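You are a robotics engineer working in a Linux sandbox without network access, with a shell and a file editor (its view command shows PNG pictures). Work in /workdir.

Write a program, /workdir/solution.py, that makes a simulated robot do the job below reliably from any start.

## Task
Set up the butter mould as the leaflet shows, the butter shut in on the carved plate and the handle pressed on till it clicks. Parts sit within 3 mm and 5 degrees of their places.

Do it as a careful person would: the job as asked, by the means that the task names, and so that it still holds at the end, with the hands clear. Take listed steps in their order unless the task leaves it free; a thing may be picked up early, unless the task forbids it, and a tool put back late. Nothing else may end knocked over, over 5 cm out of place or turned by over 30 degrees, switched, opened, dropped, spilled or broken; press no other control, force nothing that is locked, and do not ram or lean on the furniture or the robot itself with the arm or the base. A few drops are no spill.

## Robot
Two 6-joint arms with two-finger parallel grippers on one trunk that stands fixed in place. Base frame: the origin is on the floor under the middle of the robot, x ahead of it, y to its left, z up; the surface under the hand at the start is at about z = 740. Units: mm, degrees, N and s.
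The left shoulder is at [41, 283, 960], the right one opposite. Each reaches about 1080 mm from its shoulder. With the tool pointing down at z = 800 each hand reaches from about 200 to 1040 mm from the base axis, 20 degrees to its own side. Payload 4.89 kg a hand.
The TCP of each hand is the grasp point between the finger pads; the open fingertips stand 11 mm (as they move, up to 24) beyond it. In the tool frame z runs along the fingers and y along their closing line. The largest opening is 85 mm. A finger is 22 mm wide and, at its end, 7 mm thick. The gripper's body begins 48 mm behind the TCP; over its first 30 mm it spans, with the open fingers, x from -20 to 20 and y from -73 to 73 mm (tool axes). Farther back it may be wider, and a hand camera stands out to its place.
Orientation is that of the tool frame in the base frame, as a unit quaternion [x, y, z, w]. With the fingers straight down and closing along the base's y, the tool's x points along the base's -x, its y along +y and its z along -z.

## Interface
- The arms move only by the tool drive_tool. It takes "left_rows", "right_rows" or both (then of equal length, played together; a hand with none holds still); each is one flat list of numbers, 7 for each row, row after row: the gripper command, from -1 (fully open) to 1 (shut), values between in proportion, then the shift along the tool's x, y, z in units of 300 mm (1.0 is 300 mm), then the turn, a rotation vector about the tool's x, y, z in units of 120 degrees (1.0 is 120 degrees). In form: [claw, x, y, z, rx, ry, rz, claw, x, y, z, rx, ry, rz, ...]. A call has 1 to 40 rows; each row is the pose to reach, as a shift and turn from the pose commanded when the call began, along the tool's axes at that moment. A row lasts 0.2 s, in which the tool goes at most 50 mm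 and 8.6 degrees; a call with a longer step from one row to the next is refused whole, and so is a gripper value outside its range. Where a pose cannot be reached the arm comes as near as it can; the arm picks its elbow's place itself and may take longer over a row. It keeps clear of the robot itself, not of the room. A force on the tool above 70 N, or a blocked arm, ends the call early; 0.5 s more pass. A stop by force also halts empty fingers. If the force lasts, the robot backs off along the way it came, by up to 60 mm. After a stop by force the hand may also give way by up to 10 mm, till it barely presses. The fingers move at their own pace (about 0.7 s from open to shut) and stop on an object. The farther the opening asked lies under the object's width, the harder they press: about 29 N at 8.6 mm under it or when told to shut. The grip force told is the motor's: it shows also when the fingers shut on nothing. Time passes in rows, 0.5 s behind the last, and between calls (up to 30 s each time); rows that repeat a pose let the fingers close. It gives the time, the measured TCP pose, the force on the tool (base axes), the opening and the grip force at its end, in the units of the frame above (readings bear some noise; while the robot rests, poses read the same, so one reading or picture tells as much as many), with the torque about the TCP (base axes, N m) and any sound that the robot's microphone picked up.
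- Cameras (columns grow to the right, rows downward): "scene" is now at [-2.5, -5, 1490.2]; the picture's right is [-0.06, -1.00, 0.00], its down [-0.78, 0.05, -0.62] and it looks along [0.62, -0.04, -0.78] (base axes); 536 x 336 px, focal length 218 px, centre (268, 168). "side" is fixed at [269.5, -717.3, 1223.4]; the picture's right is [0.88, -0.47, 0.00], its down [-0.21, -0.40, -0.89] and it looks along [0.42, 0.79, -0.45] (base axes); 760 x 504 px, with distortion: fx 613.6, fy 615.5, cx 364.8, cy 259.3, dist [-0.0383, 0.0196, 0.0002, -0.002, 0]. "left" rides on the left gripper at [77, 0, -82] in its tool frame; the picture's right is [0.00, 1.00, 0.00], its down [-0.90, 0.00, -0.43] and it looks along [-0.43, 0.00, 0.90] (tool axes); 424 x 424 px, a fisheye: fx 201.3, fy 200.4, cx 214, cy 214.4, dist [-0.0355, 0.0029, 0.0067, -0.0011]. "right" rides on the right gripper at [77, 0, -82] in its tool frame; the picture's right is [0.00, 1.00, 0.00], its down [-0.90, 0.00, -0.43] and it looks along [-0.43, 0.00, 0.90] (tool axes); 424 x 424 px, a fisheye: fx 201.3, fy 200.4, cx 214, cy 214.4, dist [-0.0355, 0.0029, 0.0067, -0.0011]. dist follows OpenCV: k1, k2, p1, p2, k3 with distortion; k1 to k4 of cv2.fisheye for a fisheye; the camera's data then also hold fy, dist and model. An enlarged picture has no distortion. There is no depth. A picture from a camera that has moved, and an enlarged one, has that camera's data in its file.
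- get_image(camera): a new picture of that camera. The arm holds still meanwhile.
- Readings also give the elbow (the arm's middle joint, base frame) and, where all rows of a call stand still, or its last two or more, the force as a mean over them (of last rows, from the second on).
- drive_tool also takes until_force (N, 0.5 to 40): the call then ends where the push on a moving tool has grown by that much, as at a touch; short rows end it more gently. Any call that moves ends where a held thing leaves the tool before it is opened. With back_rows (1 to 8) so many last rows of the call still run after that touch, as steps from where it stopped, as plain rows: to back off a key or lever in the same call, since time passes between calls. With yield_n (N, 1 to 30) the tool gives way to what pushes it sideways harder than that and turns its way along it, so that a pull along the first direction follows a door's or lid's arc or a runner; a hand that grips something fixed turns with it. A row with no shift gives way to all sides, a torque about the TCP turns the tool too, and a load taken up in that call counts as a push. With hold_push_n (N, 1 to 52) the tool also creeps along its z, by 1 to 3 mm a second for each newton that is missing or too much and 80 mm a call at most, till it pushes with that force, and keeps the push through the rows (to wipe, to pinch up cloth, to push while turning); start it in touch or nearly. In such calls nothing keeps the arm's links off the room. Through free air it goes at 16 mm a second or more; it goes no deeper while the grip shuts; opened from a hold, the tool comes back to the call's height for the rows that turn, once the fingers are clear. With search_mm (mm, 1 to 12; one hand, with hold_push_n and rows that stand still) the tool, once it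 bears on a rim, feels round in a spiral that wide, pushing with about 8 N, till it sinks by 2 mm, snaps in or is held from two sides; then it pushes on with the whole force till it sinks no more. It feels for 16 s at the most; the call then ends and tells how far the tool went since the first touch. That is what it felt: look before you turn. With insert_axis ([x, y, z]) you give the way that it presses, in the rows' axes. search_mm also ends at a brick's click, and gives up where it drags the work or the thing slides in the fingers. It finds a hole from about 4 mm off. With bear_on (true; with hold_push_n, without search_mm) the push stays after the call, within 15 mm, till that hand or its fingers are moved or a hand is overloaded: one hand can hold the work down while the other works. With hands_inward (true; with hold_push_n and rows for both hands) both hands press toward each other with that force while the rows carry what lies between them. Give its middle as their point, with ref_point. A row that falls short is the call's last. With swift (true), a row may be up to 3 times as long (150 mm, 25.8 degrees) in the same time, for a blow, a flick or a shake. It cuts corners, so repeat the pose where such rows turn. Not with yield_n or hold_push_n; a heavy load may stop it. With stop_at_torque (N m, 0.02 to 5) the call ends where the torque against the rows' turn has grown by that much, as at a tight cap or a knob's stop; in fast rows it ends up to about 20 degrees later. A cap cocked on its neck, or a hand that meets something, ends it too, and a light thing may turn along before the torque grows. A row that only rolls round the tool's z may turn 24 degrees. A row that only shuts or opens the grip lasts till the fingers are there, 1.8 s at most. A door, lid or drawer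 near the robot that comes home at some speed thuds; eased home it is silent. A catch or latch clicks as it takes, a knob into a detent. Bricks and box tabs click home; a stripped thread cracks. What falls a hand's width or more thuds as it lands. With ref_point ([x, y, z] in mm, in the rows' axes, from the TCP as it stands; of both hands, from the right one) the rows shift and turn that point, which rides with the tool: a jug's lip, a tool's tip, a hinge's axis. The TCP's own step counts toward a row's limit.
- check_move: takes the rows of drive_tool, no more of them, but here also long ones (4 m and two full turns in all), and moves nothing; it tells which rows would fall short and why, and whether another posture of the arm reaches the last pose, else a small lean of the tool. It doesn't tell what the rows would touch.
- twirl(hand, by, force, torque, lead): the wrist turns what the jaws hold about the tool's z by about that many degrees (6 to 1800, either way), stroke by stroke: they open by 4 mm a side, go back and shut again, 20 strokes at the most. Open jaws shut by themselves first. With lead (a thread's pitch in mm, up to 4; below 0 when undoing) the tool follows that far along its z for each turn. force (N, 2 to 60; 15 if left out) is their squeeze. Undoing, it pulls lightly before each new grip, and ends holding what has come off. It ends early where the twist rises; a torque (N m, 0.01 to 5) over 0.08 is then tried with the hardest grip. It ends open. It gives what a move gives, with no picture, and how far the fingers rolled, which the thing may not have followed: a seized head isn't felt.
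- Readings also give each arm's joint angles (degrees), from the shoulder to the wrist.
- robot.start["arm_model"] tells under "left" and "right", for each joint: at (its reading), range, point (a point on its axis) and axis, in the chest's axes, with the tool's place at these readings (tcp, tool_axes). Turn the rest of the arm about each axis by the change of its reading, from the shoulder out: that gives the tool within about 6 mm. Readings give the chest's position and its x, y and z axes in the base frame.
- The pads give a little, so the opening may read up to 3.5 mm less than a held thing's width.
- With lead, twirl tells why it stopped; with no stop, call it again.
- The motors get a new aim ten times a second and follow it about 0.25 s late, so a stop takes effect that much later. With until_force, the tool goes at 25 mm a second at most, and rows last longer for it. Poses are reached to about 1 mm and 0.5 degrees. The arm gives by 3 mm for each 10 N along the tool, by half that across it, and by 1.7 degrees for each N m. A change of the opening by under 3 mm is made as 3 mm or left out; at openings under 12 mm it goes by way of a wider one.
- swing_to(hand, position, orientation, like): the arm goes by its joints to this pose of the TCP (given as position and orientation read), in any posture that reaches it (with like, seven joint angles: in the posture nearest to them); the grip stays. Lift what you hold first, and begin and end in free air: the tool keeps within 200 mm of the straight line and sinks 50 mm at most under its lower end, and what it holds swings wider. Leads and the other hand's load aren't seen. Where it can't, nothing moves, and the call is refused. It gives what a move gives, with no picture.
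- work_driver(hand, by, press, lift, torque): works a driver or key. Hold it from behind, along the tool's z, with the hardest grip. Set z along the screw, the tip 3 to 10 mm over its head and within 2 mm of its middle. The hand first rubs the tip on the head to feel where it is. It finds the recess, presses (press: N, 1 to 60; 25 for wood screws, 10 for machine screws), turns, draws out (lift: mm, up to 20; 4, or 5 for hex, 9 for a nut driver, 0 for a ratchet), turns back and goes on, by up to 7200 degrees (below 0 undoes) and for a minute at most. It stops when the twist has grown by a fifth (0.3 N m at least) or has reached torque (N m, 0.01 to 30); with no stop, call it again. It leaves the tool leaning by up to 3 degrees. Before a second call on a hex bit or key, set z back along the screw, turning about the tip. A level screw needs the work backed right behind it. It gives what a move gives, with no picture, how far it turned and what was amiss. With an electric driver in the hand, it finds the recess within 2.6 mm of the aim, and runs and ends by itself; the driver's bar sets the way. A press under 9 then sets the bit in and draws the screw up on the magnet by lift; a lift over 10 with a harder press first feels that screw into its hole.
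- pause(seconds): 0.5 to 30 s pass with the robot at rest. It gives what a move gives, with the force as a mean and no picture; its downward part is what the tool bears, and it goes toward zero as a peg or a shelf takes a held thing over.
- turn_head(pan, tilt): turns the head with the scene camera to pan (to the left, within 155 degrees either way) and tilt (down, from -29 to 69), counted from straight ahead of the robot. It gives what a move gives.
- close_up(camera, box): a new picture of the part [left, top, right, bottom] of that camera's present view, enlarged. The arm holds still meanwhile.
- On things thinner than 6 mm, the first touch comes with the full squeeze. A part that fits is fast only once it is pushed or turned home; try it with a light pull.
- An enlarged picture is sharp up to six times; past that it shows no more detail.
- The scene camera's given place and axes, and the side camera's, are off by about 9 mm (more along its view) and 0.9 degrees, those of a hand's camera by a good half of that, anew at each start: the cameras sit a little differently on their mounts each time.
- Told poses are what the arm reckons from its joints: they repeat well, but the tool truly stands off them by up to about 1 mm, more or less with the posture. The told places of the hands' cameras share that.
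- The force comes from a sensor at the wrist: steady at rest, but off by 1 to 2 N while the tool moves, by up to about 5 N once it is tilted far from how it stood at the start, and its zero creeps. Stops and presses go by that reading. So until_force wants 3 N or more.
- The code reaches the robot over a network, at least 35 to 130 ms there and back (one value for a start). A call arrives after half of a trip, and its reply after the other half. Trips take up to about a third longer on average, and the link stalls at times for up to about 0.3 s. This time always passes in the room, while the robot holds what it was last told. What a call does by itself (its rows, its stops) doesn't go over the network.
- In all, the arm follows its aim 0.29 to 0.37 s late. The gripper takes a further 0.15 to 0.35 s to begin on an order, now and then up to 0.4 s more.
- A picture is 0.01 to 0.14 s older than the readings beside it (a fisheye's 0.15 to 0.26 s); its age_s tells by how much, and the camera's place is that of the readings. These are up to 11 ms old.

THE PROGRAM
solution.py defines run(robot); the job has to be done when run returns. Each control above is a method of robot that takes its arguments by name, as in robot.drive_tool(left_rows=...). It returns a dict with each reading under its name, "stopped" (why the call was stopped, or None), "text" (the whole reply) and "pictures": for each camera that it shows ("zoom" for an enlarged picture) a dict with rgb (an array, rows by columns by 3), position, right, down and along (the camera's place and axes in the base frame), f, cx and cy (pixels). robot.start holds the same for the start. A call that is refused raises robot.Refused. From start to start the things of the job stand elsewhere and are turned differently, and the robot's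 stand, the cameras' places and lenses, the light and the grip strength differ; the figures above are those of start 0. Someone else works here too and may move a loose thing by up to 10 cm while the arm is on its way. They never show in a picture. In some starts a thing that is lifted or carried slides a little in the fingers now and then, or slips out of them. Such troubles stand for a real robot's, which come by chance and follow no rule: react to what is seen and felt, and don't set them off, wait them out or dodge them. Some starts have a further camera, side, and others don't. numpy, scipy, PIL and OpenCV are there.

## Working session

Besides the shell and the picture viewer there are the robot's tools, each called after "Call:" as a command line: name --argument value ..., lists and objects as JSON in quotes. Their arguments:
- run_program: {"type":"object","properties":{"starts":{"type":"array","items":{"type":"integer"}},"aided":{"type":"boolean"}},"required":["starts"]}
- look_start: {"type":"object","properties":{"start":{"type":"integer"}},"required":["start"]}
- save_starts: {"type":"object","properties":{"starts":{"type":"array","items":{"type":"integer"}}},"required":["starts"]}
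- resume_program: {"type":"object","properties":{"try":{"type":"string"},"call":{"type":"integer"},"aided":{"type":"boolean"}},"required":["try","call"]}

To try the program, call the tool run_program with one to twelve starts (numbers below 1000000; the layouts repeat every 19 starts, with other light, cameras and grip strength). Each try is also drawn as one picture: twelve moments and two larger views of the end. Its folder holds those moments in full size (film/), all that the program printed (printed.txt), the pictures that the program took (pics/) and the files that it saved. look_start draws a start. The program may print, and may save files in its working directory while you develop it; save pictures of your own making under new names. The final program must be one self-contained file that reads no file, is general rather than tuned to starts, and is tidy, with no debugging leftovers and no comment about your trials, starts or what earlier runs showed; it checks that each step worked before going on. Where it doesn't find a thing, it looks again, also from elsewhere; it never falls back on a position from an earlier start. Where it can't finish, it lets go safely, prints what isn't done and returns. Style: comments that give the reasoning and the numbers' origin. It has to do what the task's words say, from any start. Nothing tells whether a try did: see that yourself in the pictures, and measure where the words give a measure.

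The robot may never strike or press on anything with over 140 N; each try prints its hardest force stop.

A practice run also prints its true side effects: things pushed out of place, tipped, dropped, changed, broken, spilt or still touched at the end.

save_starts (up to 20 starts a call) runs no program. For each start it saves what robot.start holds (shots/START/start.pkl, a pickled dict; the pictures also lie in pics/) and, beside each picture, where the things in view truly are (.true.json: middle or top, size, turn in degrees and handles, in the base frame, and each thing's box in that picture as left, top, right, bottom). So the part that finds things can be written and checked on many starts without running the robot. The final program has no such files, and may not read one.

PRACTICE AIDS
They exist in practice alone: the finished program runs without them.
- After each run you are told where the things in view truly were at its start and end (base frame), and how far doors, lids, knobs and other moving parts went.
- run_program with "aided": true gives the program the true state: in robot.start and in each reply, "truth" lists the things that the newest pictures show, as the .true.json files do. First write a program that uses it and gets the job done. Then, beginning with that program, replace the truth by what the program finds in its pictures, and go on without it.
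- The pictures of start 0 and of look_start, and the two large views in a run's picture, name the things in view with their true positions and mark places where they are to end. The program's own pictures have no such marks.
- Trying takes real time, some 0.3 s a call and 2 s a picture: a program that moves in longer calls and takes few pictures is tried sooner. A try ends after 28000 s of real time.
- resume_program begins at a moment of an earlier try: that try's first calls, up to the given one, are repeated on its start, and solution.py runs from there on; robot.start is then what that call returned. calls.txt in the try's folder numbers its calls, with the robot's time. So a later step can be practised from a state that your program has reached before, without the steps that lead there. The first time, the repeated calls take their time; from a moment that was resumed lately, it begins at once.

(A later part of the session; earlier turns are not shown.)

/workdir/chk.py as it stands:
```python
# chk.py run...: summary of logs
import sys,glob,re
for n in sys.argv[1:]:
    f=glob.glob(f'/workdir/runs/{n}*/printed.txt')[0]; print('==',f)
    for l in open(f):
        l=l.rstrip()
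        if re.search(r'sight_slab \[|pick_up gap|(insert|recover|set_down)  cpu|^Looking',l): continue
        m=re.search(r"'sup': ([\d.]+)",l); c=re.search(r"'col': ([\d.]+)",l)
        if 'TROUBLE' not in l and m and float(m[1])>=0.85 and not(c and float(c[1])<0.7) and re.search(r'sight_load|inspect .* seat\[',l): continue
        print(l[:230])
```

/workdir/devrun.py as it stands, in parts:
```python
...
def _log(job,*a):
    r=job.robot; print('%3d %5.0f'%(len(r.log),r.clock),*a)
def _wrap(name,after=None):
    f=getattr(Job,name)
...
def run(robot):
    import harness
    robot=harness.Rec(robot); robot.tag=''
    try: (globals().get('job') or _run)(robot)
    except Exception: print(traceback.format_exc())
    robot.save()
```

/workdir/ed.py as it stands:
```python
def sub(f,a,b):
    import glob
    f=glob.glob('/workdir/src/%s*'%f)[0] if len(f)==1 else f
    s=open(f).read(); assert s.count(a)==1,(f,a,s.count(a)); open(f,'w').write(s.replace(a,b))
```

Call:
run_program --starts '[1,6,33,24,27,37]'

```text
start 1: the program ran to its end; ended at 492 s after 277 calls; force stops 0; side effects: none; picture: runs/027_start1/film.png
truly, at the start (base frame, mm): carved plate middle [553.0, 89.0, 751.0], turned 39.0 degrees; long mould side middle [645.0, 150.0, 786.0], turned -90.0 degrees; short mould end middle [770.0, 150.0, 780.0], turned -90.0 degrees; long mould side middle [705.0, 150.0, 786.0], turned -90.0 degrees; short mould end middle [830.0, 150.0, 780.0], turned -90.0 degrees; cold butter pat middle [656.0, -331.0, 769.0], turned -169.0 degrees; mould presser middle [829.0, -15.0, 771.0], turned -40.0 degrees; presser handle middle [459.0, -44.0, 757.0], turned 108.0 degrees; grooved marble slab middle [685.0, -50.0, 765.0], turned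 -90.0 degrees; butter board middle [735.0, -50.0, 752.0], turned -90.0 degrees
truly, at the end (base frame, mm): carved plate middle [685.0, -50.0, 779.0], turned 90.0 degrees; long mould side middle [656.0, -51.0, 800.0], turned -90.0 degrees; short mould end middle [685.0, -102.0, 806.0], turned -180.0 degrees; long mould side middle [714.0, -51.0, 800.0], turned -90.0 degrees; short mould end middle [685.0, 0.0, 806.0], turned 0.0 degrees; cold butter pat middle [685.0, -52.0, 805.0], turned -90.0 degrees; mould presser middle [686.0, -50.0, 841.0], turned -90.0 degrees; presser handle middle [686.0, -50.0, 865.0], turned 125.0 degrees
truly, parts that move: linen top drawer slides from 0 (shut) to 230 (open) mm: 0 at the start, 0 to 0 on the way, 0 at the end; linen second drawer slides from 0 (shut) to 230 (open) mm: -0 at the start, -0 to -0 on the way, -0 at the end
.1 0.0 0.0 -0.0 0.0] {'sup': 1.0} cpu 0
226   412 sight_load held [-0.0 -0.2 15.1 179.5 0.7 -179.4] seat[-0.2 0.3 1.7 -0.5 -0.2 179.7] {'sup': 1.0} F -1.4 sq 26.3 cpu 0
227   412 sight_slab [-0.0 0.1 -0.1 -0.0 -0.0 -0.0] {'sup': 1.0} cpu 0
229   416 insert  cpu 1
233   423 sight_slab [0.1 0.0 -0.0 0.0 0.0 -0.0] {'sup': 0.99} cpu 0
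233   423 inspect presser True seat[-0.0 0.0 -0.9 0.0 0.0 179.9] {'sup': 0.99} cpu 0
237   430 inspect handle True [458.8 -43.4 757.8 0.0 73.3 7.1] {'sup': 0.92, 'col': 0.99, 'rgb': '0.38 0.44 -0.54 -0.42 -0.75 -0.53'} cpu 0
238   430 plan right seat=True up=[0. 0. 1.] roll=0 w=38 open=62 lean=49 yaw=7 held=[-0.0 -0.0 24.5 180.0 24.0 0.0] cpu 1
244   443 sight_load held [0.4 -0.0 24.5 -180.0 24.4 -0.0] [459.1 -43.4 788.2 -0.4 -74.0 -172.7] {'sup': 0.97} F -1.7 sq 27.3 cpu 0
244   443 pick_up gap 37.6 27.3 N cpu 0
246   448 sight_load held [0.7 0.0 24.1 -179.9 24.1 -0.0] seat[-0.4 -0.4 38.1 0.0 0.3 179.9] {'sup': 0.97} F -2.1 sq 27.0 cpu 0
247   448 sight_slab [0.5 -0.1 -0.1 -0.0 -0.0 -0.0] {'sup': 1.0} cpu 0
249   451 sight_load held [0.5 0.0 24.3 -179.8 23.9 -0.0] seat[0.5 -0.2 21.4 0.1 0.5 179.9] {'sup': 1.0} F -1.6 sq 27.0 cpu 0
250   451 sight_slab [0.5 0.1 -0.2 -0.0 -0.0 -0.0] {'sup': 1.0} cpu 0
253   454 sight_load held [0.4 0.0 24.4 -179.8 24.1 -0.1] seat[-0.1 -0.1 12.0 0.2 -0.2 179.9] {'sup': 0.97} F -2.3 sq 26.7 cpu 0
254   454 sight_slab [0.3 0.1 0.0 -0.0 -0.0 -0.0] {'sup': 1.0} cpu 0
256   457 sight_load held [0.5 0.1 24.3 -179.7 24.1 -0.1] seat[0.0 0.1 21.7 -0.3 -0.1 179.9] {'sup': 0.99} F -2.3 sq 26.8 cpu 0
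257   457 sight_slab [0.2 -0.1 -0.2 -0.0 -0.0 -0.0] {'sup': 1.0} cpu 0
260   461 sight_load held [0.5 0.0 24.4 -179.8 24.1 -0.1] seat[0.6 0.4 1.2 -0.4 0.2 179.9] {'sup': 0.97} F 0.1 sq 26.9 cpu 0
261   461 sight_slab [0.4 -0.1 -0.3 -0.0 -0.0 -0.0] {'sup': 0.9} cpu 0
263   465 insert  cpu 2
267   471 sight_slab [0.0 0.0 -0.3 0.0 0.0 -0.2] {'sup': 1.0} cpu 0
267   471 inspect handle True seat[1.3 0.4 0.9 -0.0 0.2 -19.4] {'sup': 1.0} cpu 0
   [271] heard: snap
272   481 press True cpu 0
276   487 sight_slab [-0.2 0.0 -0.0 -0.0 -0.0 -0.0] {'sup': 1.0} cpu 0
276   487 astray ['seat[0.3 -0.3 -0.3 -1.1 0.6 -0.0]', 'seat[-0.5 -0.2 -0.4 0.5 0.2 -0.1]', 'seat[-0.6 -0.1 -0.5 0.3 0.1 -0.1]', 'seat[0.1 -0.9 -0.6 0.0 0.1 0.2]', 'seat[0.4 -0.5 -0.7 0.1 -0.3 -179.7]', 'seat[-2.2 -1.5 -0.4 1.5 0.3 0.1]', 'seat[0.1 -1.2 -1.3 1.3 0.5 -179.5]', 'seat[1.6 0.3 -0.7 0.3 0.1 -19.4]'] cpu 1
The mould is set up and the handle has clicked.

start 6: the program ran to its end; ended at 772 s after 368 calls; force stops 0; side effects: none; picture: runs/027_start6/film.png
truly, at the start (base frame, mm): carved plate middle [607.0, -226.0, 761.0], turned -52.0 degrees; long mould side middle [645.0, 250.0, 786.0], turned -90.0 degrees; short mould end middle [770.0, 250.0, 780.0], turned -90.0 degrees; long mould side middle [705.0, 250.0, 786.0], turned -90.0 degrees; short mould end middle [830.0, 250.0, 780.0], turned -90.0 degrees; cold butter pat middle [715.0, -135.0, 769.0], turned -90.0 degrees; mould presser middle [833.0, -40.0, 771.0], turned -98.0 degrees; presser handle middle [829.0, 50.0, 773.0], turned 12.0 degrees; grooved marble slab middle [685.0, 50.0, 765.0], turned -90.0 degrees; butter board middle [735.0, 50.0, 752.0], turned -90.0 degrees
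truly, at the end (base frame, mm): carved plate middle [685.0, 50.0, 779.0], turned -90.0 degrees; long mould side middle [656.0, 49.0, 800.0], turned -90.0 degrees; short mould end middle [686.0, -2.0, 806.0], turned 0.0 degrees; long mould side middle [715.0, 50.0, 800.0], turned -90.0 degrees; short mould end middle [686.0, 101.0, 806.0], turned -180.0 degrees; cold butter pat middle [686.0, 49.0, 805.0], turned -91.0 degrees; mould presser middle [687.0, 51.0, 841.0], turned -90.0 degrees; presser handle middle [687.0, 51.0, 865.0], turned 8.0 degrees
truly, parts that move: linen top drawer slides from 0 (shut) to 230 (open) mm: 0 at the start, 0 to 0 on the way, 0 at the end
0.1 -0.1 0.0 -0.0 0.0] {'sup': 1.0} cpu 0
317   694 sight_load held [-0.4 0.2 14.5 179.9 -0.1 -0.3] seat[0.4 -0.5 2.0 0.1 0.3 -179.4] {'sup': 0.99} F -1.1 sq 29.7 cpu 0
318   694 sight_slab [0.2 -0.0 -0.0 0.0 0.0 0.0] {'sup': 1.0} cpu 0
320   698 insert  cpu 1
324   706 sight_slab [0.2 -0.2 -0.1 0.0 0.0 -0.0] {'sup': 1.0} cpu 0
324   706 inspect presser True seat[0.3 -0.4 -0.8 0.1 -0.1 -179.8] {'sup': 1.0} cpu 1
328   714 inspect handle True [829.2 49.7 772.9 0.0 0.1 4.2] {'sup': 0.96, 'col': 1.0, 'rgb': '0.32 0.42 -0.49 -0.29 -1.07 -0.66'} cpu 0
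329   714 plan right seat=True up=[0. 0. 1.] roll=0 w=38 open=62 lean=6 yaw=4 held=[-0.0 0.0 16.5 180.0 -6.0 180.0] cpu 1
335   725 sight_load held [0.8 0.1 15.3 -179.9 -3.9 -180.0] [827.9 49.5 803.9 -0.0 -2.0 4.3] {'sup': 0.98} F -1.7 sq 29.2 cpu 0
335   725 pick_up gap 37.2 29.2 N cpu 0
337   729 sight_load held [1.1 0.1 14.8 -179.8 -4.1 -180.0] seat[-0.1 -0.3 38.6 -0.0 0.2 0.2] {'sup': 0.93} F -1.2 sq 29.6 cpu 0
338   729 sight_slab [-0.0 -0.2 0.0 -0.0 -0.0 0.0] {'sup': 1.0} cpu 0
340   732 sight_load held [1.0 0.1 15.0 -179.8 -4.3 -179.9] seat[0.5 -0.3 21.9 0.0 0.3 0.1] {'sup': 0.92} F -0.7 sq 30.0 cpu 0
341   732 sight_slab [0.2 -0.2 -0.2 -0.0 -0.0 -0.0] {'sup': 1.0} cpu 0
344   735 sight_load held [1.0 0.1 15.0 -179.8 -4.4 -179.9] seat[0.6 0.7 13.9 0.5 -0.0 0.1] {'sup': 0.92} F -0.8 sq 29.5 cpu 0
345   735 sight_slab [-0.1 -0.3 -0.1 -0.0 -0.0 0.0] {'sup': 1.0} cpu 0
347   738 sight_load held [1.1 0.1 14.9 -179.7 -4.4 -179.9] seat[0.0 -0.1 22.2 -0.3 -0.1 -0.3] {'sup': 0.93} F -1.4 sq 29.9 cpu 0
348   738 sight_slab [0.0 0.1 -0.3 -0.0 -0.0 -0.0] {'sup': 1.0} cpu 0
351   742 sight_load held [1.1 0.1 15.0 -179.8 -4.5 -179.9] seat[0.9 0.7 2.7 -0.3 0.0 -0.3] {'sup': 0.93} F -0.1 sq 29.4 cpu 0
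352   742 sight_slab [0.1 0.0 -0.3 -0.0 -0.0 -0.0] {'sup': 1.0} cpu 0
354   745 insert  cpu 3
358   751 sight_slab [0.2 -0.3 -0.1 -0.0 0.0 0.0] {'sup': 0.94} cpu 0
358   751 inspect handle True seat[1.7 0.8 1.0 0.0 0.2 133.5] {'sup': 0.94} cpu 0
   [362] heard: snap
363   761 press True cpu 0
367   767 sight_slab [-0.0 -0.3 -0.1 -0.0 -0.0 -0.0] {'sup': 1.0} cpu 0
367   767 astray ['handle', 'seat[0.1 0.3 -0.4 -1.0 0.1 0.1]', 'seat[-0.2 -1.1 -0.3 1.2 0.2 -0.2]', 'seat[-0.5 -0.3 -0.6 0.2 -0.1 -0.0]', 'seat[0.8 -0.6 -0.7 0.1 -0.0 180.0]', 'seat[1.0 0.1 -0.8 0.1 0.2 0.2]', 'seat[-1.5 -0.8 -0.1 0.5 0.3 -1.3]', 'seat[0.3 -1.3 0.2 0.8 -0.2 -179.9]', 'seat[2.6 0.9 -0.7 -0.1 0.2 133.4]'] cpu 1
Not done: the handle is not in its seat.

start 33: the program ran to its end; ended at 546 s after 279 calls; force stops 0; side effects: none; picture: runs/027_start33/film.png
truly, at the start (base frame, mm): carved plate middle [559.0, -248.0, 751.0], turned -117.0 degrees; long mould side middle [645.0, 200.0, 786.0], turned -90.0 degrees; short mould end middle [770.0, 200.0, 780.0], turned -90.0 degrees; long mould side middle [705.0, 200.0, 786.0], turned -90.0 degrees; short mould end middle [830.0, 200.0, 780.0], turned -90.0 degrees; cold butter pat middle [713.0, -164.0, 769.0], turned 60.0 degrees; mould presser middle [802.0, 2.0, 771.0], turned 78.0 degrees; presser handle middle [957.0, -132.0, 761.0], turned 144.0 degrees; grooved marble slab middle [685.0, 0.0, 765.0], turned -90.0 degrees; butter board middle [735.0, 0.0, 752.0], turned -90.0 degrees
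truly, at the end (base frame, mm): carved plate middle [686.0, 0.0, 779.0], turned -90.0 degrees; long mould side middle [656.0, 0.0, 800.0], turned -90.0 degrees; short mould end middle [685.0, -51.0, 806.0], turned -180.0 degrees; long mould side middle [714.0, 0.0, 800.0], turned -90.0 degrees; short mould end middle [685.0, 51.0, 806.0], turned -180.0 degrees; cold butter pat middle [684.0, 0.0, 805.0], turned 90.0 degrees; mould presser middle [685.0, 0.0, 841.0], turned 90.0 degrees; presser handle middle [957.0, -132.0, 761.0], turned 144.0 degrees
 59.5] {'sup': 1.0, 'col': 0.98, 'rgb': '0.06 0.08 -0.47 -0.35 -0.08 0.02'} cpu 0
203   399 plan right seat=True up=[-0. -0. -1.] roll=0 w=45 open=69 lean=0 yaw=60 held=[-0.0 -0.0 23.7 0.0 0.0 -180.0] cpu 0
210   410 sight_load held [0.1 0.1 23.6 0.1 0.5 180.0] [714.4 -166.1 798.7 179.9 -0.6 59.6] {'sup': 1.0} F -2.5 sq 3.1 cpu 0
210   410 pick_up gap 43.7 3.1 N cpu 0
212   415 sight_load held [0.1 0.2 23.6 0.2 0.3 -180.0] seat[-0.5 0.0 68.1 179.7 -0.0 -0.1] {'sup': 0.97} F -1.7 sq 3.0 cpu 0
213   415 sight_slab [0.4 -0.3 -0.3 0.0 0.0 -0.0] {'sup': 1.0} cpu 0
215   417 sight_load held [0.1 0.1 23.5 0.1 0.2 -180.0] seat[0.0 0.1 52.0 179.7 0.1 0.1] {'sup': 1.0} F -1.5 sq 3.0 cpu 0
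216   417 sight_slab [0.5 -0.3 -0.3 0.0 0.0 -0.0] {'sup': 1.0} cpu 0
219   422 sight_load held [0.1 0.2 23.6 0.1 0.3 -180.0] seat[0.3 0.2 28.8 180.0 -0.4 -0.2] {'sup': 0.98} F -1.5 sq 2.4 cpu 0
220   422 sight_slab [0.2 -0.3 -0.3 0.0 0.0 0.0] {'sup': 1.0} cpu 0
222   425 insert  cpu 1
226   434 sight_slab [0.0 0.1 0.1 0.0 0.0 -0.1] {'sup': 0.99} cpu 0
226   434 inspect butter True seat[0.2 -1.7 -1.1 -179.2 -0.1 0.0] {'sup': 0.99} cpu 0
230   441 inspect presser True [802.8 1.1 770.6 0.1 -0.1 77.5] {'sup': 0.99, 'col': 0.96, 'rgb': '0.15 0.20 -0.33 -0.26 -0.64 -0.31'} cpu 0
231   441 plan right seat=True up=[0. 0. 1.] roll=0 w=46 open=70 lean=0 yaw=78 held=[0.0 0.0 11.6 180.0 0.0 180.0] cpu 2
237   454 sight_load held [0.1 -0.0 11.3 179.9 0.4 -179.6] [802.7 0.3 801.3 -0.2 -0.3 77.2] {'sup': 0.99} F -2.2 sq 29.1 cpu 0
237   454 pick_up gap 46.3 29.1 N cpu 0
239   457 sight_load held [0.1 0.1 11.1 179.9 0.1 -179.6] seat[0.5 0.5 34.2 -0.0 -0.2 -0.1] {'sup': 1.0} F -2.0 sq 28.6 cpu 0
240   457 sight_slab [0.1 0.0 -0.3 0.0 0.0 0.0] {'sup': 1.0} cpu 0
242   460 sight_load held [0.1 -0.0 14.8 179.7 0.3 -179.7] seat[0.5 -0.8 14.4 -0.2 -0.3 -0.2] {'sup': 0.95} F -1.1 sq 28.9 cpu 0
243   460 sight_slab [0.5 -0.1 -0.4 0.0 0.0 0.0] {'sup': 1.0} cpu 0
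246   464 sight_load held [0.7 0.0 14.4 179.7 0.1 -179.8] seat[-1.1 0.0 1.7 -0.2 -0.2 0.0] {'sup': 0.98} F -1.0 sq 29.0 cpu 0
247   464 sight_slab [0.3 -0.3 -0.4 0.0 0.0 0.0] {'sup': 1.0} cpu 0
249   468 insert  cpu 1
253   476 sight_slab [0.0 0.2 -0.3 0.0 -0.0 -0.0] {'sup': 1.0} cpu 0
253   476 inspect presser True seat[-0.2 -0.2 -1.0 -0.1 -0.1 0.2] {'sup': 1.0} cpu 1
278   526 search handle cpu 17
The handle was not found.
Stopping, as the handle could not be put in its seat.
Not done: the handle is not in its seat; the handle is not pressed on.

start 24: the program ran to its end; ended at 840 s after 339 calls; force stops 0; side effects: none; picture: runs/027_start24/film.png
truly, at the start (base frame, mm): carved plate middle [658.0, -115.0, 761.0], turned 96.0 degrees; long mould side middle [695.0, 300.0, 786.0], turned -90.0 degrees; short mould end middle [820.0, 300.0, 780.0], turned -90.0 degrees; long mould side middle [755.0, 300.0, 786.0], turned -90.0 degrees; short mould end middle [880.0, 300.0, 780.0], turned -90.0 degrees; cold butter pat middle [948.0, -132.0, 764.0], turned 89.0 degrees; mould presser middle [854.0, -35.0, 771.0], turned -106.0 degrees; presser handle middle [855.0, 131.0, 773.0], turned -27.0 degrees; grooved marble slab middle [735.0, 100.0, 765.0], turned -90.0 degrees; butter board middle [785.0, 100.0, 752.0], turned -90.0 degrees
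truly, at the end (base frame, mm): carved plate middle [735.0, 100.0, 779.0], turned 90.0 degrees; long mould side middle [706.0, 99.0, 800.0], turned -90.0 degrees; short mould end middle [735.0, 48.0, 806.0], turned -180.0 degrees; long mould side middle [764.0, 99.0, 800.0], turned -90.0 degrees; short mould end middle [735.0, 150.0, 806.0], turned 180.0 degrees; cold butter pat middle [949.0, -133.0, 764.0], turned 89.0 degrees; mould presser middle [854.0, -35.0, 771.0], turned -106.0 degrees; presser handle middle [855.0, 131.0, 773.0], turned -27.0 degrees; butter mould leaflet middle [1062.0, 147.0, 873.0], turned -92.0 degrees; butter board middle [785.0, 100.0, 752.0], turned -90.0 degrees; grooved marble slab middle [735.0, 100.0, 765.0], turned -90.0 degrees; glass middle [1240.0, -330.0, 948.0], turned -90.0 degrees; linen top drawer middle [934.0, -515.0, 754.0], slid to 0.0 (shut 0.0, open 230.0); linen second drawer middle [933.0, -515.0, 599.0], slid to -0.0 (shut 0.0, open 230.0); folded red baby t-shirt middle [1387.0, -99.0, 750.0], turned 89.0 degrees
truly, parts that move: linen top drawer slides from 0 (shut) to 230 (open) mm: 0 at the start, 0 to 0 on the way, 0 at the end; linen second drawer slides from 0 (shut) to 230 (open) mm: -0 at the start, -0 to -0 on the way, -0 at the end
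u 0
290   691 search butter[950.0 -132.9 763.8 24.9 -0.2 89.9] cpu 13
298   726 inspect butter True [949.7 -132.4 764.6 23.8 -0.4 89.9] {'sup': 0.88, 'col': 0.92, 'rgb': '0.04 0.09 -0.50 -0.31 -0.03 0.19'} cpu 1
299   726 plan right seat=False up=[0. 0. 1.] roll=-24 w=45 open=85 lean=17 yaw=-97 held=[0.0 0.0 21.7 -154.9 -16.4 -7.5] cpu 6
   [310] stopped in row 3 (right hand): the held thing left the tool
310   753 pick_up TROUBLE the butter slipped out of the fingers {'sup': 1.0, 'col': 1.0, 'rgb': '0.07 0.10 -0.49 -0.41 -0.10 0.08'}
Looking again, as the butter slipped out of the fingers.
312   756 recover  cpu 0
320   778 search butter[948.7 -133.0 764.2 -152.6 -0.0 89.1] cpu 16
328   815 inspect butter True [948.8 -132.6 764.4 -152.4 -0.0 89.0] {'sup': 1.0, 'col': 0.87, 'rgb': '0.04 0.09 -0.50 -0.29 -0.05 0.18'} cpu 1
329   815 plan right seat=False up=[ 0.  0. -1.] roll=-32 w=45 open=80 lean=4 yaw=-91 held=[0.0 0.0 23.7 32.0 0.0 0.0] cpu 5
   [339] stopped in row 3 (right hand): the held thing left the tool
339   840 pick_up TROUBLE the butter slipped out of the fingers {'sup': 1.0, 'col': 0.98, 'rgb': '0.07 0.10 -0.53 -0.41 -0.41 -0.05'}
Traceback (most recent call last):
  File "solution.py", line 1654, in g
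    out=f(self,*a,**k)
  File "solution.py", line 1450, in pick_up
    hand.go(moved(hand.aim, LIFT * Z), step=12)
    ~~~~~~~^^^^^^^^^^^^^^^^^^^^^^^^^^^^^^^^^^^^
  File "solution.py", line 871, in go
    if not self.drive([T for leg in legs for T in leg] + [goals[-1]] * (2 if rest else 0)):
           ~~~~~~~~~~^^^^^^^^^^^^^^^^^^^^^^^^^^^^^^^^^^^^^^^^^^^^^^^^^^^^^^^^^^^^^^^^^^^^^
  File "solution.py", line 856, in drive
    self.read(reply)
    ~~~~~~~~~^^^^^^^
  File "solution.py", line 835, in read
    raise Trouble(f"the {part.kind.name} slipped out of the fingers")
<run_path>.Trouble: the butter slipped out of the fingers

During handling of the above exception, another exception occurred:

Traceback (most recent call last):
  File "solution.py", line 1708, in run
    try: (globals().get('job') or _run)(robot)
         ~~~~~~~~~~~~~~~~~~~~~~~~~~~~~~^^^^^^^
  File "solution.py", line 1631, in run
    job.work()
    ~~~~~~~~^^
  File "solution.py", line 1611, in work
    self.put_in(part)
    ~~~~~~~~~~~^^^^^^
  File "solution.py", line 1560, in put_in
    self.pick_up(part, transfer)
    ~~~~~~~~~~~~^^^^^^^^^^^^^^^^
  File "solution.py", line 1659, in g
    if NT[0]>LIMIT: raise Enough()
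                    ^^^^^^^^^^^^^^
<run_path>.Enough

start 27: the program ran to its end; ended at 537 s after 286 calls; force stops 0; side effects: none; picture: runs/027_start27/film.png
truly, at the start (base frame, mm): carved plate middle [602.0, -255.0, 761.0], turned 137.0 degrees; long mould side middle [645.0, 150.0, 786.0], turned -90.0 degrees; short mould end middle [770.0, 150.0, 780.0], turned -90.0 degrees; long mould side middle [705.0, 150.0, 786.0], turned -90.0 degrees; short mould end middle [830.0, 150.0, 780.0], turned -90.0 degrees; cold butter pat middle [828.0, -104.0, 769.0], turned 53.0 degrees; mould presser middle [821.0, 31.0, 771.0], turned -166.0 degrees; presser handle middle [908.0, -224.0, 757.0], turned -104.0 degrees; grooved marble slab middle [685.0, -50.0, 765.0], turned -90.0 degrees; butter board middle [735.0, -50.0, 752.0], turned -90.0 degrees
truly, at the end (base frame, mm): carved plate middle [685.0, -50.0, 779.0], turned 90.0 degrees; long mould side middle [656.0, -50.0, 800.0], turned -90.0 degrees; short mould end middle [685.0, -101.0, 806.0], turned 0.0 degrees; long mould side middle [714.0, -50.0, 800.0], turned -90.0 degrees; short mould end middle [685.0, 1.0, 806.0], turned 0.0 degrees; cold butter pat middle [684.0, -51.0, 805.0], turned 90.0 degrees; mould presser middle [686.0, -50.0, 841.0], turned -90.0 degrees; presser handle middle [686.0, -50.0, 865.0], turned -166.0 degrees
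.6 0.0 -0.0 0.0] {'sup': 1.0} cpu 0
229   432 insert  cpu 1
233   440 sight_slab [0.3 0.2 -0.3 0.0 -0.0 0.0] {'sup': 1.0} cpu 0
233   440 inspect presser True seat[0.3 -0.3 -1.4 0.0 -0.3 0.1] {'sup': 1.0} cpu 0
237   448 inspect handle True [908.4 -223.8 758.1 0.1 75.4 20.3] {'sup': 0.91, 'col': 1.0, 'rgb': '0.38 0.42 -0.54 -0.42 -0.97 -0.63'} cpu 0
238   448 plan right seat=False up=[-0.97  0.    0.24] roll=0 w=38 open=62 lean=3 yaw=20 held=[9.0 0.0 10.5 180.0 -72.0 180.0] cpu 3
244   462 sight_load held [9.8 -0.1 10.3 179.9 -68.4 -180.0] [907.5 -224.4 788.6 -1.0 71.9 19.2] {'sup': 0.95} F -0.8 sq 36.8 cpu 0
244   462 pick_up gap 37.4 36.8 N cpu 0
246   466 sight_load held [9.5 0.1 11.0 180.0 -68.8 -180.0] [485.1 -279.3 779.8 0.2 76.2 0.1] {'sup': 0.95} F -0.8 sq 36.9 cpu 0
249   473 set_down  cpu 1
253   480 inspect handle True [484.1 -278.3 757.7 -0.0 74.2 -0.0] {'sup': 0.94, 'col': 1.0, 'rgb': '0.37 0.41 -0.50 -0.43 -0.99 -0.69'} cpu 0
254   480 plan right seat=True up=[0. 0. 1.] roll=0 w=38 open=62 lean=56 yaw=-0 held=[0.0 0.0 16.5 180.0 -18.0 180.0] cpu 1
260   492 sight_load held [1.2 0.1 15.3 179.9 -17.4 -180.0] [484.1 -279.0 788.8 -0.6 73.3 -0.1] {'sup': 1.0} F -1.2 sq 36.7 cpu 1
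260   492 pick_up gap 37.4 36.7 N cpu 1
262   498 sight_load held [1.5 0.3 14.7 179.8 -16.9 -180.0] seat[0.2 0.5 38.2 -0.3 -0.5 -0.1] {'sup': 1.0} F -0.4 sq 36.1 cpu 0
263   498 sight_slab [0.4 0.1 -0.4 -0.0 -0.0 -0.0] {'sup': 1.0} cpu 0
265   501 sight_load held [1.4 0.2 14.8 179.8 -16.7 -179.9] seat[0.8 0.3 21.8 -0.2 -0.2 -0.1] {'sup': 1.0} F 0.0 sq 36.7 cpu 0
266   501 sight_slab [0.2 0.1 -0.4 -0.0 -0.0 -0.0] {'sup': 1.0} cpu 0
269   506 sight_load held [1.4 0.2 14.8 179.8 -16.9 -179.9] seat[0.4 0.2 1.8 -0.2 -0.0 -0.2] {'sup': 1.0} F 1.0 sq 35.5 cpu 0
270   506 sight_slab [0.3 0.2 -0.6 -0.0 -0.0 -0.0] {'sup': 1.0} cpu 0
272   509 insert  cpu 1
276   516 sight_slab [0.2 0.3 -0.1 -0.0 0.0 0.2] {'sup': 1.0} cpu 0
276   516 inspect handle True seat[1.0 0.2 0.4 0.0 0.8 146.9] {'sup': 1.0} cpu 0
   [280] heard: snap
281   526 press True cpu 0
285   532 sight_slab [-0.0 0.2 0.0 0.0 -0.0 -0.0] {'sup': 1.0} cpu 0
285   532 astray ['seat[0.4 -0.9 -0.7 -0.9 -0.8 0.4]', 'seat[-0.1 -0.1 -0.7 0.3 -0.1 -0.1]', 'seat[-0.3 0.4 -0.9 0.3 -0.2 0.1]', 'seat[0.1 -0.2 -1.2 -0.1 0.2 -179.9]', 'seat[0.3 0.1 -1.1 -0.1 0.1 -179.8]', 'seat[-1.3 -1.3 -0.6 0.3 -0.9 0.3]', 'seat[0.4 -1.2 -1.4 0.6 -0.1 -0.0]', 'seat[1.3 0.2 -1.0 -0.1 0.2 146.9]'] cpu 1
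The mould is set up and the handle has clicked.

start 37: the program ran to its end; ended at 584 s after 313 calls; force stops 0; side effects: none; picture: runs/027_start37/film.png
truly, at the start (base frame, mm): carved plate middle [702.0, -169.0, 761.0], turned -101.0 degrees; long mould side middle [695.0, 300.0, 786.0], turned -90.0 degrees; short mould end middle [820.0, 300.0, 780.0], turned -90.0 degrees; long mould side middle [755.0, 300.0, 786.0], turned -90.0 degrees; short mould end middle [880.0, 300.0, 780.0], turned -90.0 degrees; cold butter pat middle [584.0, -70.0, 757.0], turned -149.0 degrees; mould presser middle [865.0, -107.0, 771.0], turned -73.0 degrees; presser handle middle [571.0, 97.0, 761.0], turned -31.0 degrees; grooved marble slab middle [735.0, 100.0, 765.0], turned -90.0 degrees; butter board middle [785.0, 100.0, 752.0], turned -90.0 degrees
truly, at the end (base frame, mm): carved plate middle [735.0, 100.0, 779.0], turned -90.0 degrees; long mould side middle [706.0, 100.0, 800.0], turned -90.0 degrees; short mould end middle [735.0, 49.0, 806.0], turned 180.0 degrees; long mould side middle [764.0, 100.0, 800.0], turned -90.0 degrees; short mould end middle [735.0, 151.0, 806.0], turned -180.0 degrees; cold butter pat middle [735.0, 100.0, 805.0], turned -90.0 degrees; mould presser middle [736.0, 100.0, 841.0], turned -89.0 degrees; presser handle middle [736.0, 100.0, 865.0], turned 34.0 degrees
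truly, parts that move: linen top drawer slides from 0 (shut) to 230 (open) mm: 0 at the start, 0 to 0 on the way, 0 at the end
.3 -0.2 -0.2 -0.0 -0.0 0.0] {'sup': 1.0} cpu 0
251   464 insert  cpu 2
256   476 sight_slab [-0.0 0.1 -0.1 -0.0 0.0 -0.0] {'sup': 0.99} cpu 0
256   476 inspect presser True seat[0.1 -0.2 -0.8 -0.2 -0.0 0.5] {'sup': 0.99} cpu 0
260   483 inspect handle True [570.6 97.2 762.0 -180.0 0.3 165.2] {'sup': 0.98, 'col': 0.82, 'rgb': '0.34 0.44 -0.59 -0.38 -1.68 -0.57'} cpu 0
261   483 plan left seat=False up=[-0.97  0.    0.24] roll=0 w=26 open=50 lean=42 yaw=0 held=[9.0 0.0 27.7 0.0 -42.0 -180.0] cpu 1
267   494 sight_load held [9.6 0.2 26.8 0.0 -46.1 -180.0] [569.6 97.2 791.6 -179.8 3.6 0.5] {'sup': 0.93} F -1.2 sq 42.6 cpu 0
267   494 pick_up gap 24.8 42.6 N cpu 0
269   500 sight_load held [9.4 0.1 26.9 0.2 -46.0 -180.0] [535.1 260.4 781.0 0.6 76.2 -179.6] {'sup': 0.86} F 1.8 sq 43.1 cpu 0
272   505 set_down  cpu 0
276   513 inspect handle True [535.6 260.5 757.5 0.0 76.1 179.6] {'sup': 0.88, 'col': 0.95, 'rgb': '0.31 0.41 -0.48 -0.26 -1.00 -0.70'} cpu 0
278   517 plan right seat=True up=[0. 0. 1.] roll=0 w=38 open=62 lean=58 yaw=180 held=[0.0 0.0 16.5 180.0 -18.0 180.0] cpu 1
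285   532 sight_load held [0.6 0.0 14.7 179.9 -17.2 180.0] [534.7 260.1 788.4 -1.4 74.9 178.3] {'sup': 1.0} F 0.5 sq 42.7 cpu 0
285   532 pick_up gap 37.2 42.7 N cpu 1
288   542 sight_load held [0.9 0.1 14.3 179.9 -16.9 179.9] seat[0.2 1.3 39.0 -0.0 -0.1 0.4] {'sup': 0.97} F -0.3 sq 42.2 cpu 0
289   542 sight_slab [0.1 -0.1 -0.2 -0.0 -0.0 -0.0] {'sup': 1.0} cpu 0
291   544 sight_load held [0.8 0.1 14.4 179.9 -17.0 179.9] seat[0.6 0.7 21.9 -0.1 -0.0 -0.2] {'sup': 1.0} F 0.3 sq 42.5 cpu 0
292   544 sight_slab [0.2 0.1 -0.0 -0.0 -0.0 -0.0] {'sup': 1.0} cpu 0
295   549 sight_load held [0.8 0.1 14.4 180.0 -17.1 179.9] seat[0.0 0.3 1.6 0.0 -0.2 -0.2] {'sup': 1.0} F 2.0 sq 42.8 cpu 0
296   549 sight_slab [0.4 -0.1 -0.1 -0.0 -0.0 -0.0] {'sup': 1.0} cpu 0
298   552 insert  cpu 1
303   563 sight_slab [0.1 -0.0 0.4 0.0 -0.0 0.2] {'sup': 1.0} cpu 0
303   563 inspect handle True seat[0.3 0.5 0.9 0.0 1.0 150.5] {'sup': 1.0} cpu 0
   [307] heard: snap
308   573 press True cpu 0
312   579 sight_slab [-0.2 0.0 0.3 0.0 0.0 -0.0] {'sup': 1.0} cpu 0
312   579 astray ['seat[0.4 -0.3 -0.4 -0.9 0.7 -0.2]', 'seat[-0.2 -0.1 -0.4 -0.5 0.0 -0.0]', 'seat[-0.1 0.3 -0.6 -0.0 0.1 0.1]', 'seat[-0.0 0.1 -0.7 0.3 -0.1 -0.1]', 'seat[-0.3 -0.5 -0.3 0.0 0.1 0.2]', 'seat[-0.3 -0.0 0.2 0.3 -0.4 0.2]', 'seat[0.0 -0.4 -1.1 0.1 -0.2 0.6]', 'seat[0.3 -0.0 -0.4 0.1 0.5 150.3]'] cpu 1
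The mould is set up and the handle has clicked.
```

```bash
cd /workdir
python3 - <<'E'
from ed import sub
sub('devrun.py',"r=job.robot; print('%3d %5.0f'%(len(r.log),r.clock),*a)","r=job.robot\n    with open('log.txt','a') as f: print('%3d %5.0f'%(len(r.log),r.clock),*a,file=f)")
sub('devrun.py',"    except Exception: print(traceback.format_exc())","    except Enough: print('ENOUGH')\n    except Exception: print(traceback.format_exc())")
sub('chk.py',"f=glob.glob(f'/workdir/runs/{n}*/printed.txt')[0]","f=(glob.glob(f'/workdir/runs/{n}*/log.txt')+glob.glob(f'/workdir/runs/{n}*/printed.txt'))[0]")
E
cat harness.py; grep -E "TROUBLE|search|False|take_stock" runs/027_start*/printed.txt | cut -c1-330
```

```text
"""dev only: records every call"""
import pickle, time, traceback, numpy as np
class Rec:
    def __init__(s,robot):
        s.r=robot; s.start=robot.start; s.Refused=robot.Refused; s.log=[]; s.marks=[]; s.truth={}; s.clock=0
        s.note(robot.start)
    def note(s,r):
        for t in r.get('truth') or []: s.truth.setdefault(t['name'],[]).append(t)
    def __getattr__(s,name):
        f=getattr(s.r,name)
        def call(**kw):
            r=f(**kw); s.log.append((name,kw,r)); s.note(r); s.clock=r.get('clock',s.clock)
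            if name in('drive_tool','pause'):
                extra=[l for l in r['text'].split('\n') if not l.startswith(('left','right','clock','chest','head'))]
                extra=[l.split('; the commanded')[0] for l in extra if 'changed by as much as was asked' not in l]
                if extra: print('   [%d] %s'%(len(s.log),' | '.join(extra)[:200]))
            return r
        return call
    def save(s):
        pickle.dump(dict(start=s.start,log=s.log,marks=s.marks),open('rec.pkl','wb'))
runs/027_start1/printed.txt: 35    67 take_stock board [50.0 -0.5 -38.1 -0.0 -0.0 -0.0] leaflet [242.9 -91.2 -38.0 0.0 0.0 0.9] carved plate[552.9 89.7 751.0 -2.5 -3.0 39.6] butter[655.2 -331.0 768.7 -0.8 -0.0 10.6] presser[828.2 -15.1 771.5 0.0 1.1 -39.9] handle[458.4 -43.5 756.8 -31.9 73.9 -25.7] cpu 49
runs/027_start24/printed.txt: 35    69 take_stock board [50.4 0.3 -38.0 0.0 0.0 0.1] leaflet [234.3 47.9 -38.0 0.0 -0.0 -1.9] carved plate[658.0 -115.0 760.1 1.5 -0.4 -84.5] butter[948.0 -132.9 763.7 -27.9 -0.5 -91.6] presser[854.3 -35.7 770.4 2.9 -0.1 74.2] handle[855.0 130.6 773.0 -0.9 0.3 123.8] cpu 45
runs/027_start24/printed.txt:182   342 plan right seat=False up=[0. 0. 1.] roll=-32 w=45 open=85 lean=6 yaw=-94 held=[0.0 0.0 25.7 147.9 5.1 176.8] cpu 12
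runs/027_start24/printed.txt:193   375 pick_up TROUBLE the butter slipped out of the fingers {'sup': 1.0, 'col': 0.99, 'rgb': '0.07 0.10 -0.51 -0.39 -0.27 0.04'}
runs/027_start24/printed.txt:203   399 search butter[948.6 -133.0 764.4 -26.9 0.2 -90.4] cpu 15
runs/027_start24/printed.txt:211   437 search butter[947.9 -132.4 764.2 -26.0 -0.1 -90.5] cpu 9
runs/027_start24/printed.txt:212   437 plan right seat=False up=[0. 0. 1.] roll=-32 w=45 open=80 lean=6 yaw=-90 held=[-0.0 0.0 23.7 148.0 -0.0 180.0] cpu 11
runs/027_start24/printed.txt:222   476 pick_up TROUBLE the butter slipped out of the fingers {'sup': 1.0, 'col': 0.98, 'rgb': '0.07 0.10 -0.53 -0.40 -0.31 0.02'}
runs/027_start24/printed.txt:232   501 search butter[949.1 -132.7 764.4 -26.4 -1.0 -90.7] cpu 15
runs/027_start24/printed.txt:241   538 plan right seat=False up=[0. 0. 1.] roll=-32 w=45 open=80 lean=6 yaw=-90 held=[-0.0 0.0 23.7 148.0 -0.0 180.0] cpu 6
runs/027_start24/printed.txt:251   564 pick_up TROUBLE the butter slipped out of the fingers {'sup': 1.0, 'col': 0.98, 'rgb': '0.07 0.10 -0.53 -0.41 -0.34 0.02'}
runs/027_start24/printed.txt:261   588 search butter[949.5 -132.7 763.7 -25.1 -0.3 -90.3] cpu 15
runs/027_start24/printed.txt:269   627 search butter[949.1 -132.4 764.2 24.4 -0.5 89.8] cpu 9
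runs/027_start24/printed.txt:270   627 plan right seat=False up=[0. 0. 1.] roll=-32 w=45 open=80 lean=8 yaw=-90 held=[0.0 0.0 23.7 -148.0 -0.0 0.0] cpu 11
runs/027_start24/printed.txt:280   667 pick_up TROUBLE the butter slipped out of the fingers {'sup': 1.0, 'col': 0.98, 'rgb': '0.07 0.10 -0.53 -0.41 -0.27 0.05'}
runs/027_start24/printed.txt:290   691 search butter[950.0 -132.9 763.8 24.9 -0.2 89.9] cpu 13
runs/027_start24/printed.txt:299   726 plan right seat=False up=[0. 0. 1.] roll=-24 w=45 open=85 lean=17 yaw=-97 held=[0.0 0.0 21.7 -154.9 -16.4 -7.5] cpu 6
runs/027_start24/printed.txt:310   753 pick_up TROUBLE the butter slipped out of the fingers {'sup': 1.0, 'col': 1.0, 'rgb': '0.07 0.10 -0.49 -0.41 -0.10 0.08'}
runs/027_start24/printed.txt:320   778 search butter[948.7 -133.0 764.2 -152.6 -0.0 89.1] cpu 16
runs/027_start24/printed.txt:329   815 plan right seat=False up=[ 0.  0. -1.] roll=-32 w=45 open=80 lean=4 yaw=-91 held=[0.0 0.0 23.7 32.0 0.0 0.0] cpu 5
runs/027_start24/printed.txt:339   840 pick_up TROUBLE the butter slipped out of the fingers {'sup': 1.0, 'col': 0.98, 'rgb': '0.07 0.10 -0.53 -0.41 -0.41 -0.05'}
runs/027_start27/printed.txt: 35    68 take_stock board [49.9 -0.1 -38.0 0.0 0.0 -0.2] leaflet [256.6 -0.1 -38.0 0.0 -0.0 -0.3] carved plate[602.0 -254.3 760.9 -1.1 0.7 136.7] butter[827.5 -103.6 769.5 -0.7 0.1 52.6] presser[821.7 31.8 770.9 1.8 -0.4 13.9] handle[910.0 -223.7 755.3 0.1 74.9 20.5] cpu 46
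runs/027_start27/printed.txt:238   448 plan right seat=False up=[-0.97  0.    0.24] roll=0 w=38 open=62 lean=3 yaw=20 held=[9.0 0.0 10.5 180.0 -72.0 180.0] cpu 3
runs/027_start33/printed.txt: 35    69 take_stock board [49.1 0.4 -38.0 -0.0 -0.0 0.2] leaflet [205.8 -1.1 -38.0 -0.0 0.0 0.3] carved plate[558.5 -249.8 748.8 -5.8 -2.8 63.0] butter[713.1 -164.7 769.3 0.0 1.6 -120.7] presser[800.9 1.5 770.7 0.2 -0.4 77.8] handleNone cpu 44
runs/027_start33/printed.txt:188   356 pick_up TROUBLE the butter slipped out of the fingers {'sup': 1.0, 'col': 1.0, 'rgb': '0.07 0.09 -0.47 -0.39 -0.10 0.07'}
runs/027_start33/printed.txt:196   371 search butter[714.2 -165.6 768.4 178.8 -0.2 59.6] [685.1 -2.0 823.0 -1.8 0.5 89.9] cpu 14
runs/027_start33/printed.txt:278   526 search handle cpu 17
runs/027_start37/printed.txt: 35    68 take_stock board [50.3 -0.3 -38.1 0.0 -0.0 -0.0] leaflet [273.7 40.0 -38.0 0.0 0.0 5.7] carved plate[701.2 -169.1 760.8 -1.0 -0.3 79.2] butter[582.7 -69.9 757.9 1.8 0.1 30.9] presser[864.3 -107.5 771.0 -0.5 -0.7 107.6] handle[570.5 97.2 760.7 179.3 -0.3 57.0] cpu 44
runs/027_start37/printed.txt:118   236 search long side[705.5 100.8 806.6 -0.2 -4.7 90.0] [699.1 76.8 847.6 -44.5 -45.6 122.4] cpu 15
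runs/027_start37/printed.txt:261   483 plan left seat=False up=[-0.97  0.    0.24] roll=0 w=26 open=50 lean=42 yaw=0 held=[9.0 0.0 27.7 0.0 -42.0 -180.0] cpu 1
runs/027_start6/printed.txt: 35    67 take_stock board [50.3 -0.3 -38.2 -0.0 -0.0 -0.1] leaflet [276.8 70.6 -38.0 0.0 -0.0 -8.2] carved plate[607.2 -226.3 760.2 -0.7 0.0 127.7] butter[714.9 -135.4 768.8 0.6 0.2 89.8] presser[833.3 -40.6 769.6 1.4 1.0 -97.4] handle[829.1 49.6 772.9 -0.2 -0.8 28.8] cpu 47
runs/027_start6/printed.txt: 49   124 insert TROUBLE the carved plate slipped out of the fingers {'sup': 1.0}
runs/027_start6/printed.txt: 57   137 search carved plate[688.1 55.4 763.7 19.6 -0.5 -90.2] cpu 12
runs/027_start6/printed.txt: 63   162 search carved plate[684.8 52.6 766.1 179.2 -7.2 89.8] cpu 13
runs/027_start6/printed.txt: 63   162 plan TROUBLE there is no way to take the carved plate {'sup': 1.0}
runs/027_start6/printed.txt: 69   188 search carved plate[684.3 50.7 771.7 173.9 0.9 89.5] cpu 6
runs/027_start6/printed.txt: 69   188 plan TROUBLE there is no way to take the carved plate {'sup': 1.0}
runs/027_start6/printed.txt: 75   204 search carved plate[684.0 48.7 771.9 174.0 1.1 89.4] cpu 6
runs/027_start6/printed.txt: 75   204 plan TROUBLE there is no way to take the carved plate {'sup': 1.0}
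runs/027_start6/printed.txt: 81   221 search carved plate[684.3 50.6 771.5 173.8 -0.8 90.3] cpu 7
runs/027_start6/printed.txt: 81   221 plan TROUBLE there is no way to take the carved plate {'sup': 1.0}
runs/027_start6/printed.txt: 87   238 search carved plate[684.3 33.7 772.9 -30.3 5.5 86.8] cpu 7
runs/027_start6/printed.txt: 87   238 inspect carved plate False None {'sup': 0.76, 'col': 0.0, 'rgb': '-0.01 0.01 -0.01 0.01 -0.51 0.12'} cpu 7
runs/027_start6/printed.txt: 93   257 search carved plate[687.7 36.1 764.4 -17.0 -0.5 90.6] cpu 19
runs/027_start6/printed.txt:100   290 search carved plate[684.3 50.1 769.8 176.8 -3.2 88.4] cpu 12
runs/027_start6/printed.txt:100   290 inspect carved plate False None {'sup': 0.79, 'col': 0.0, 'rgb': '0.00 0.01 -0.03 -0.02 -0.64 -0.53'} cpu 13
runs/027_start6/printed.txt:125   350 search carved plate[612.6 -157.2 760.6 -2.0 0.5 112.9] cpu 50
```

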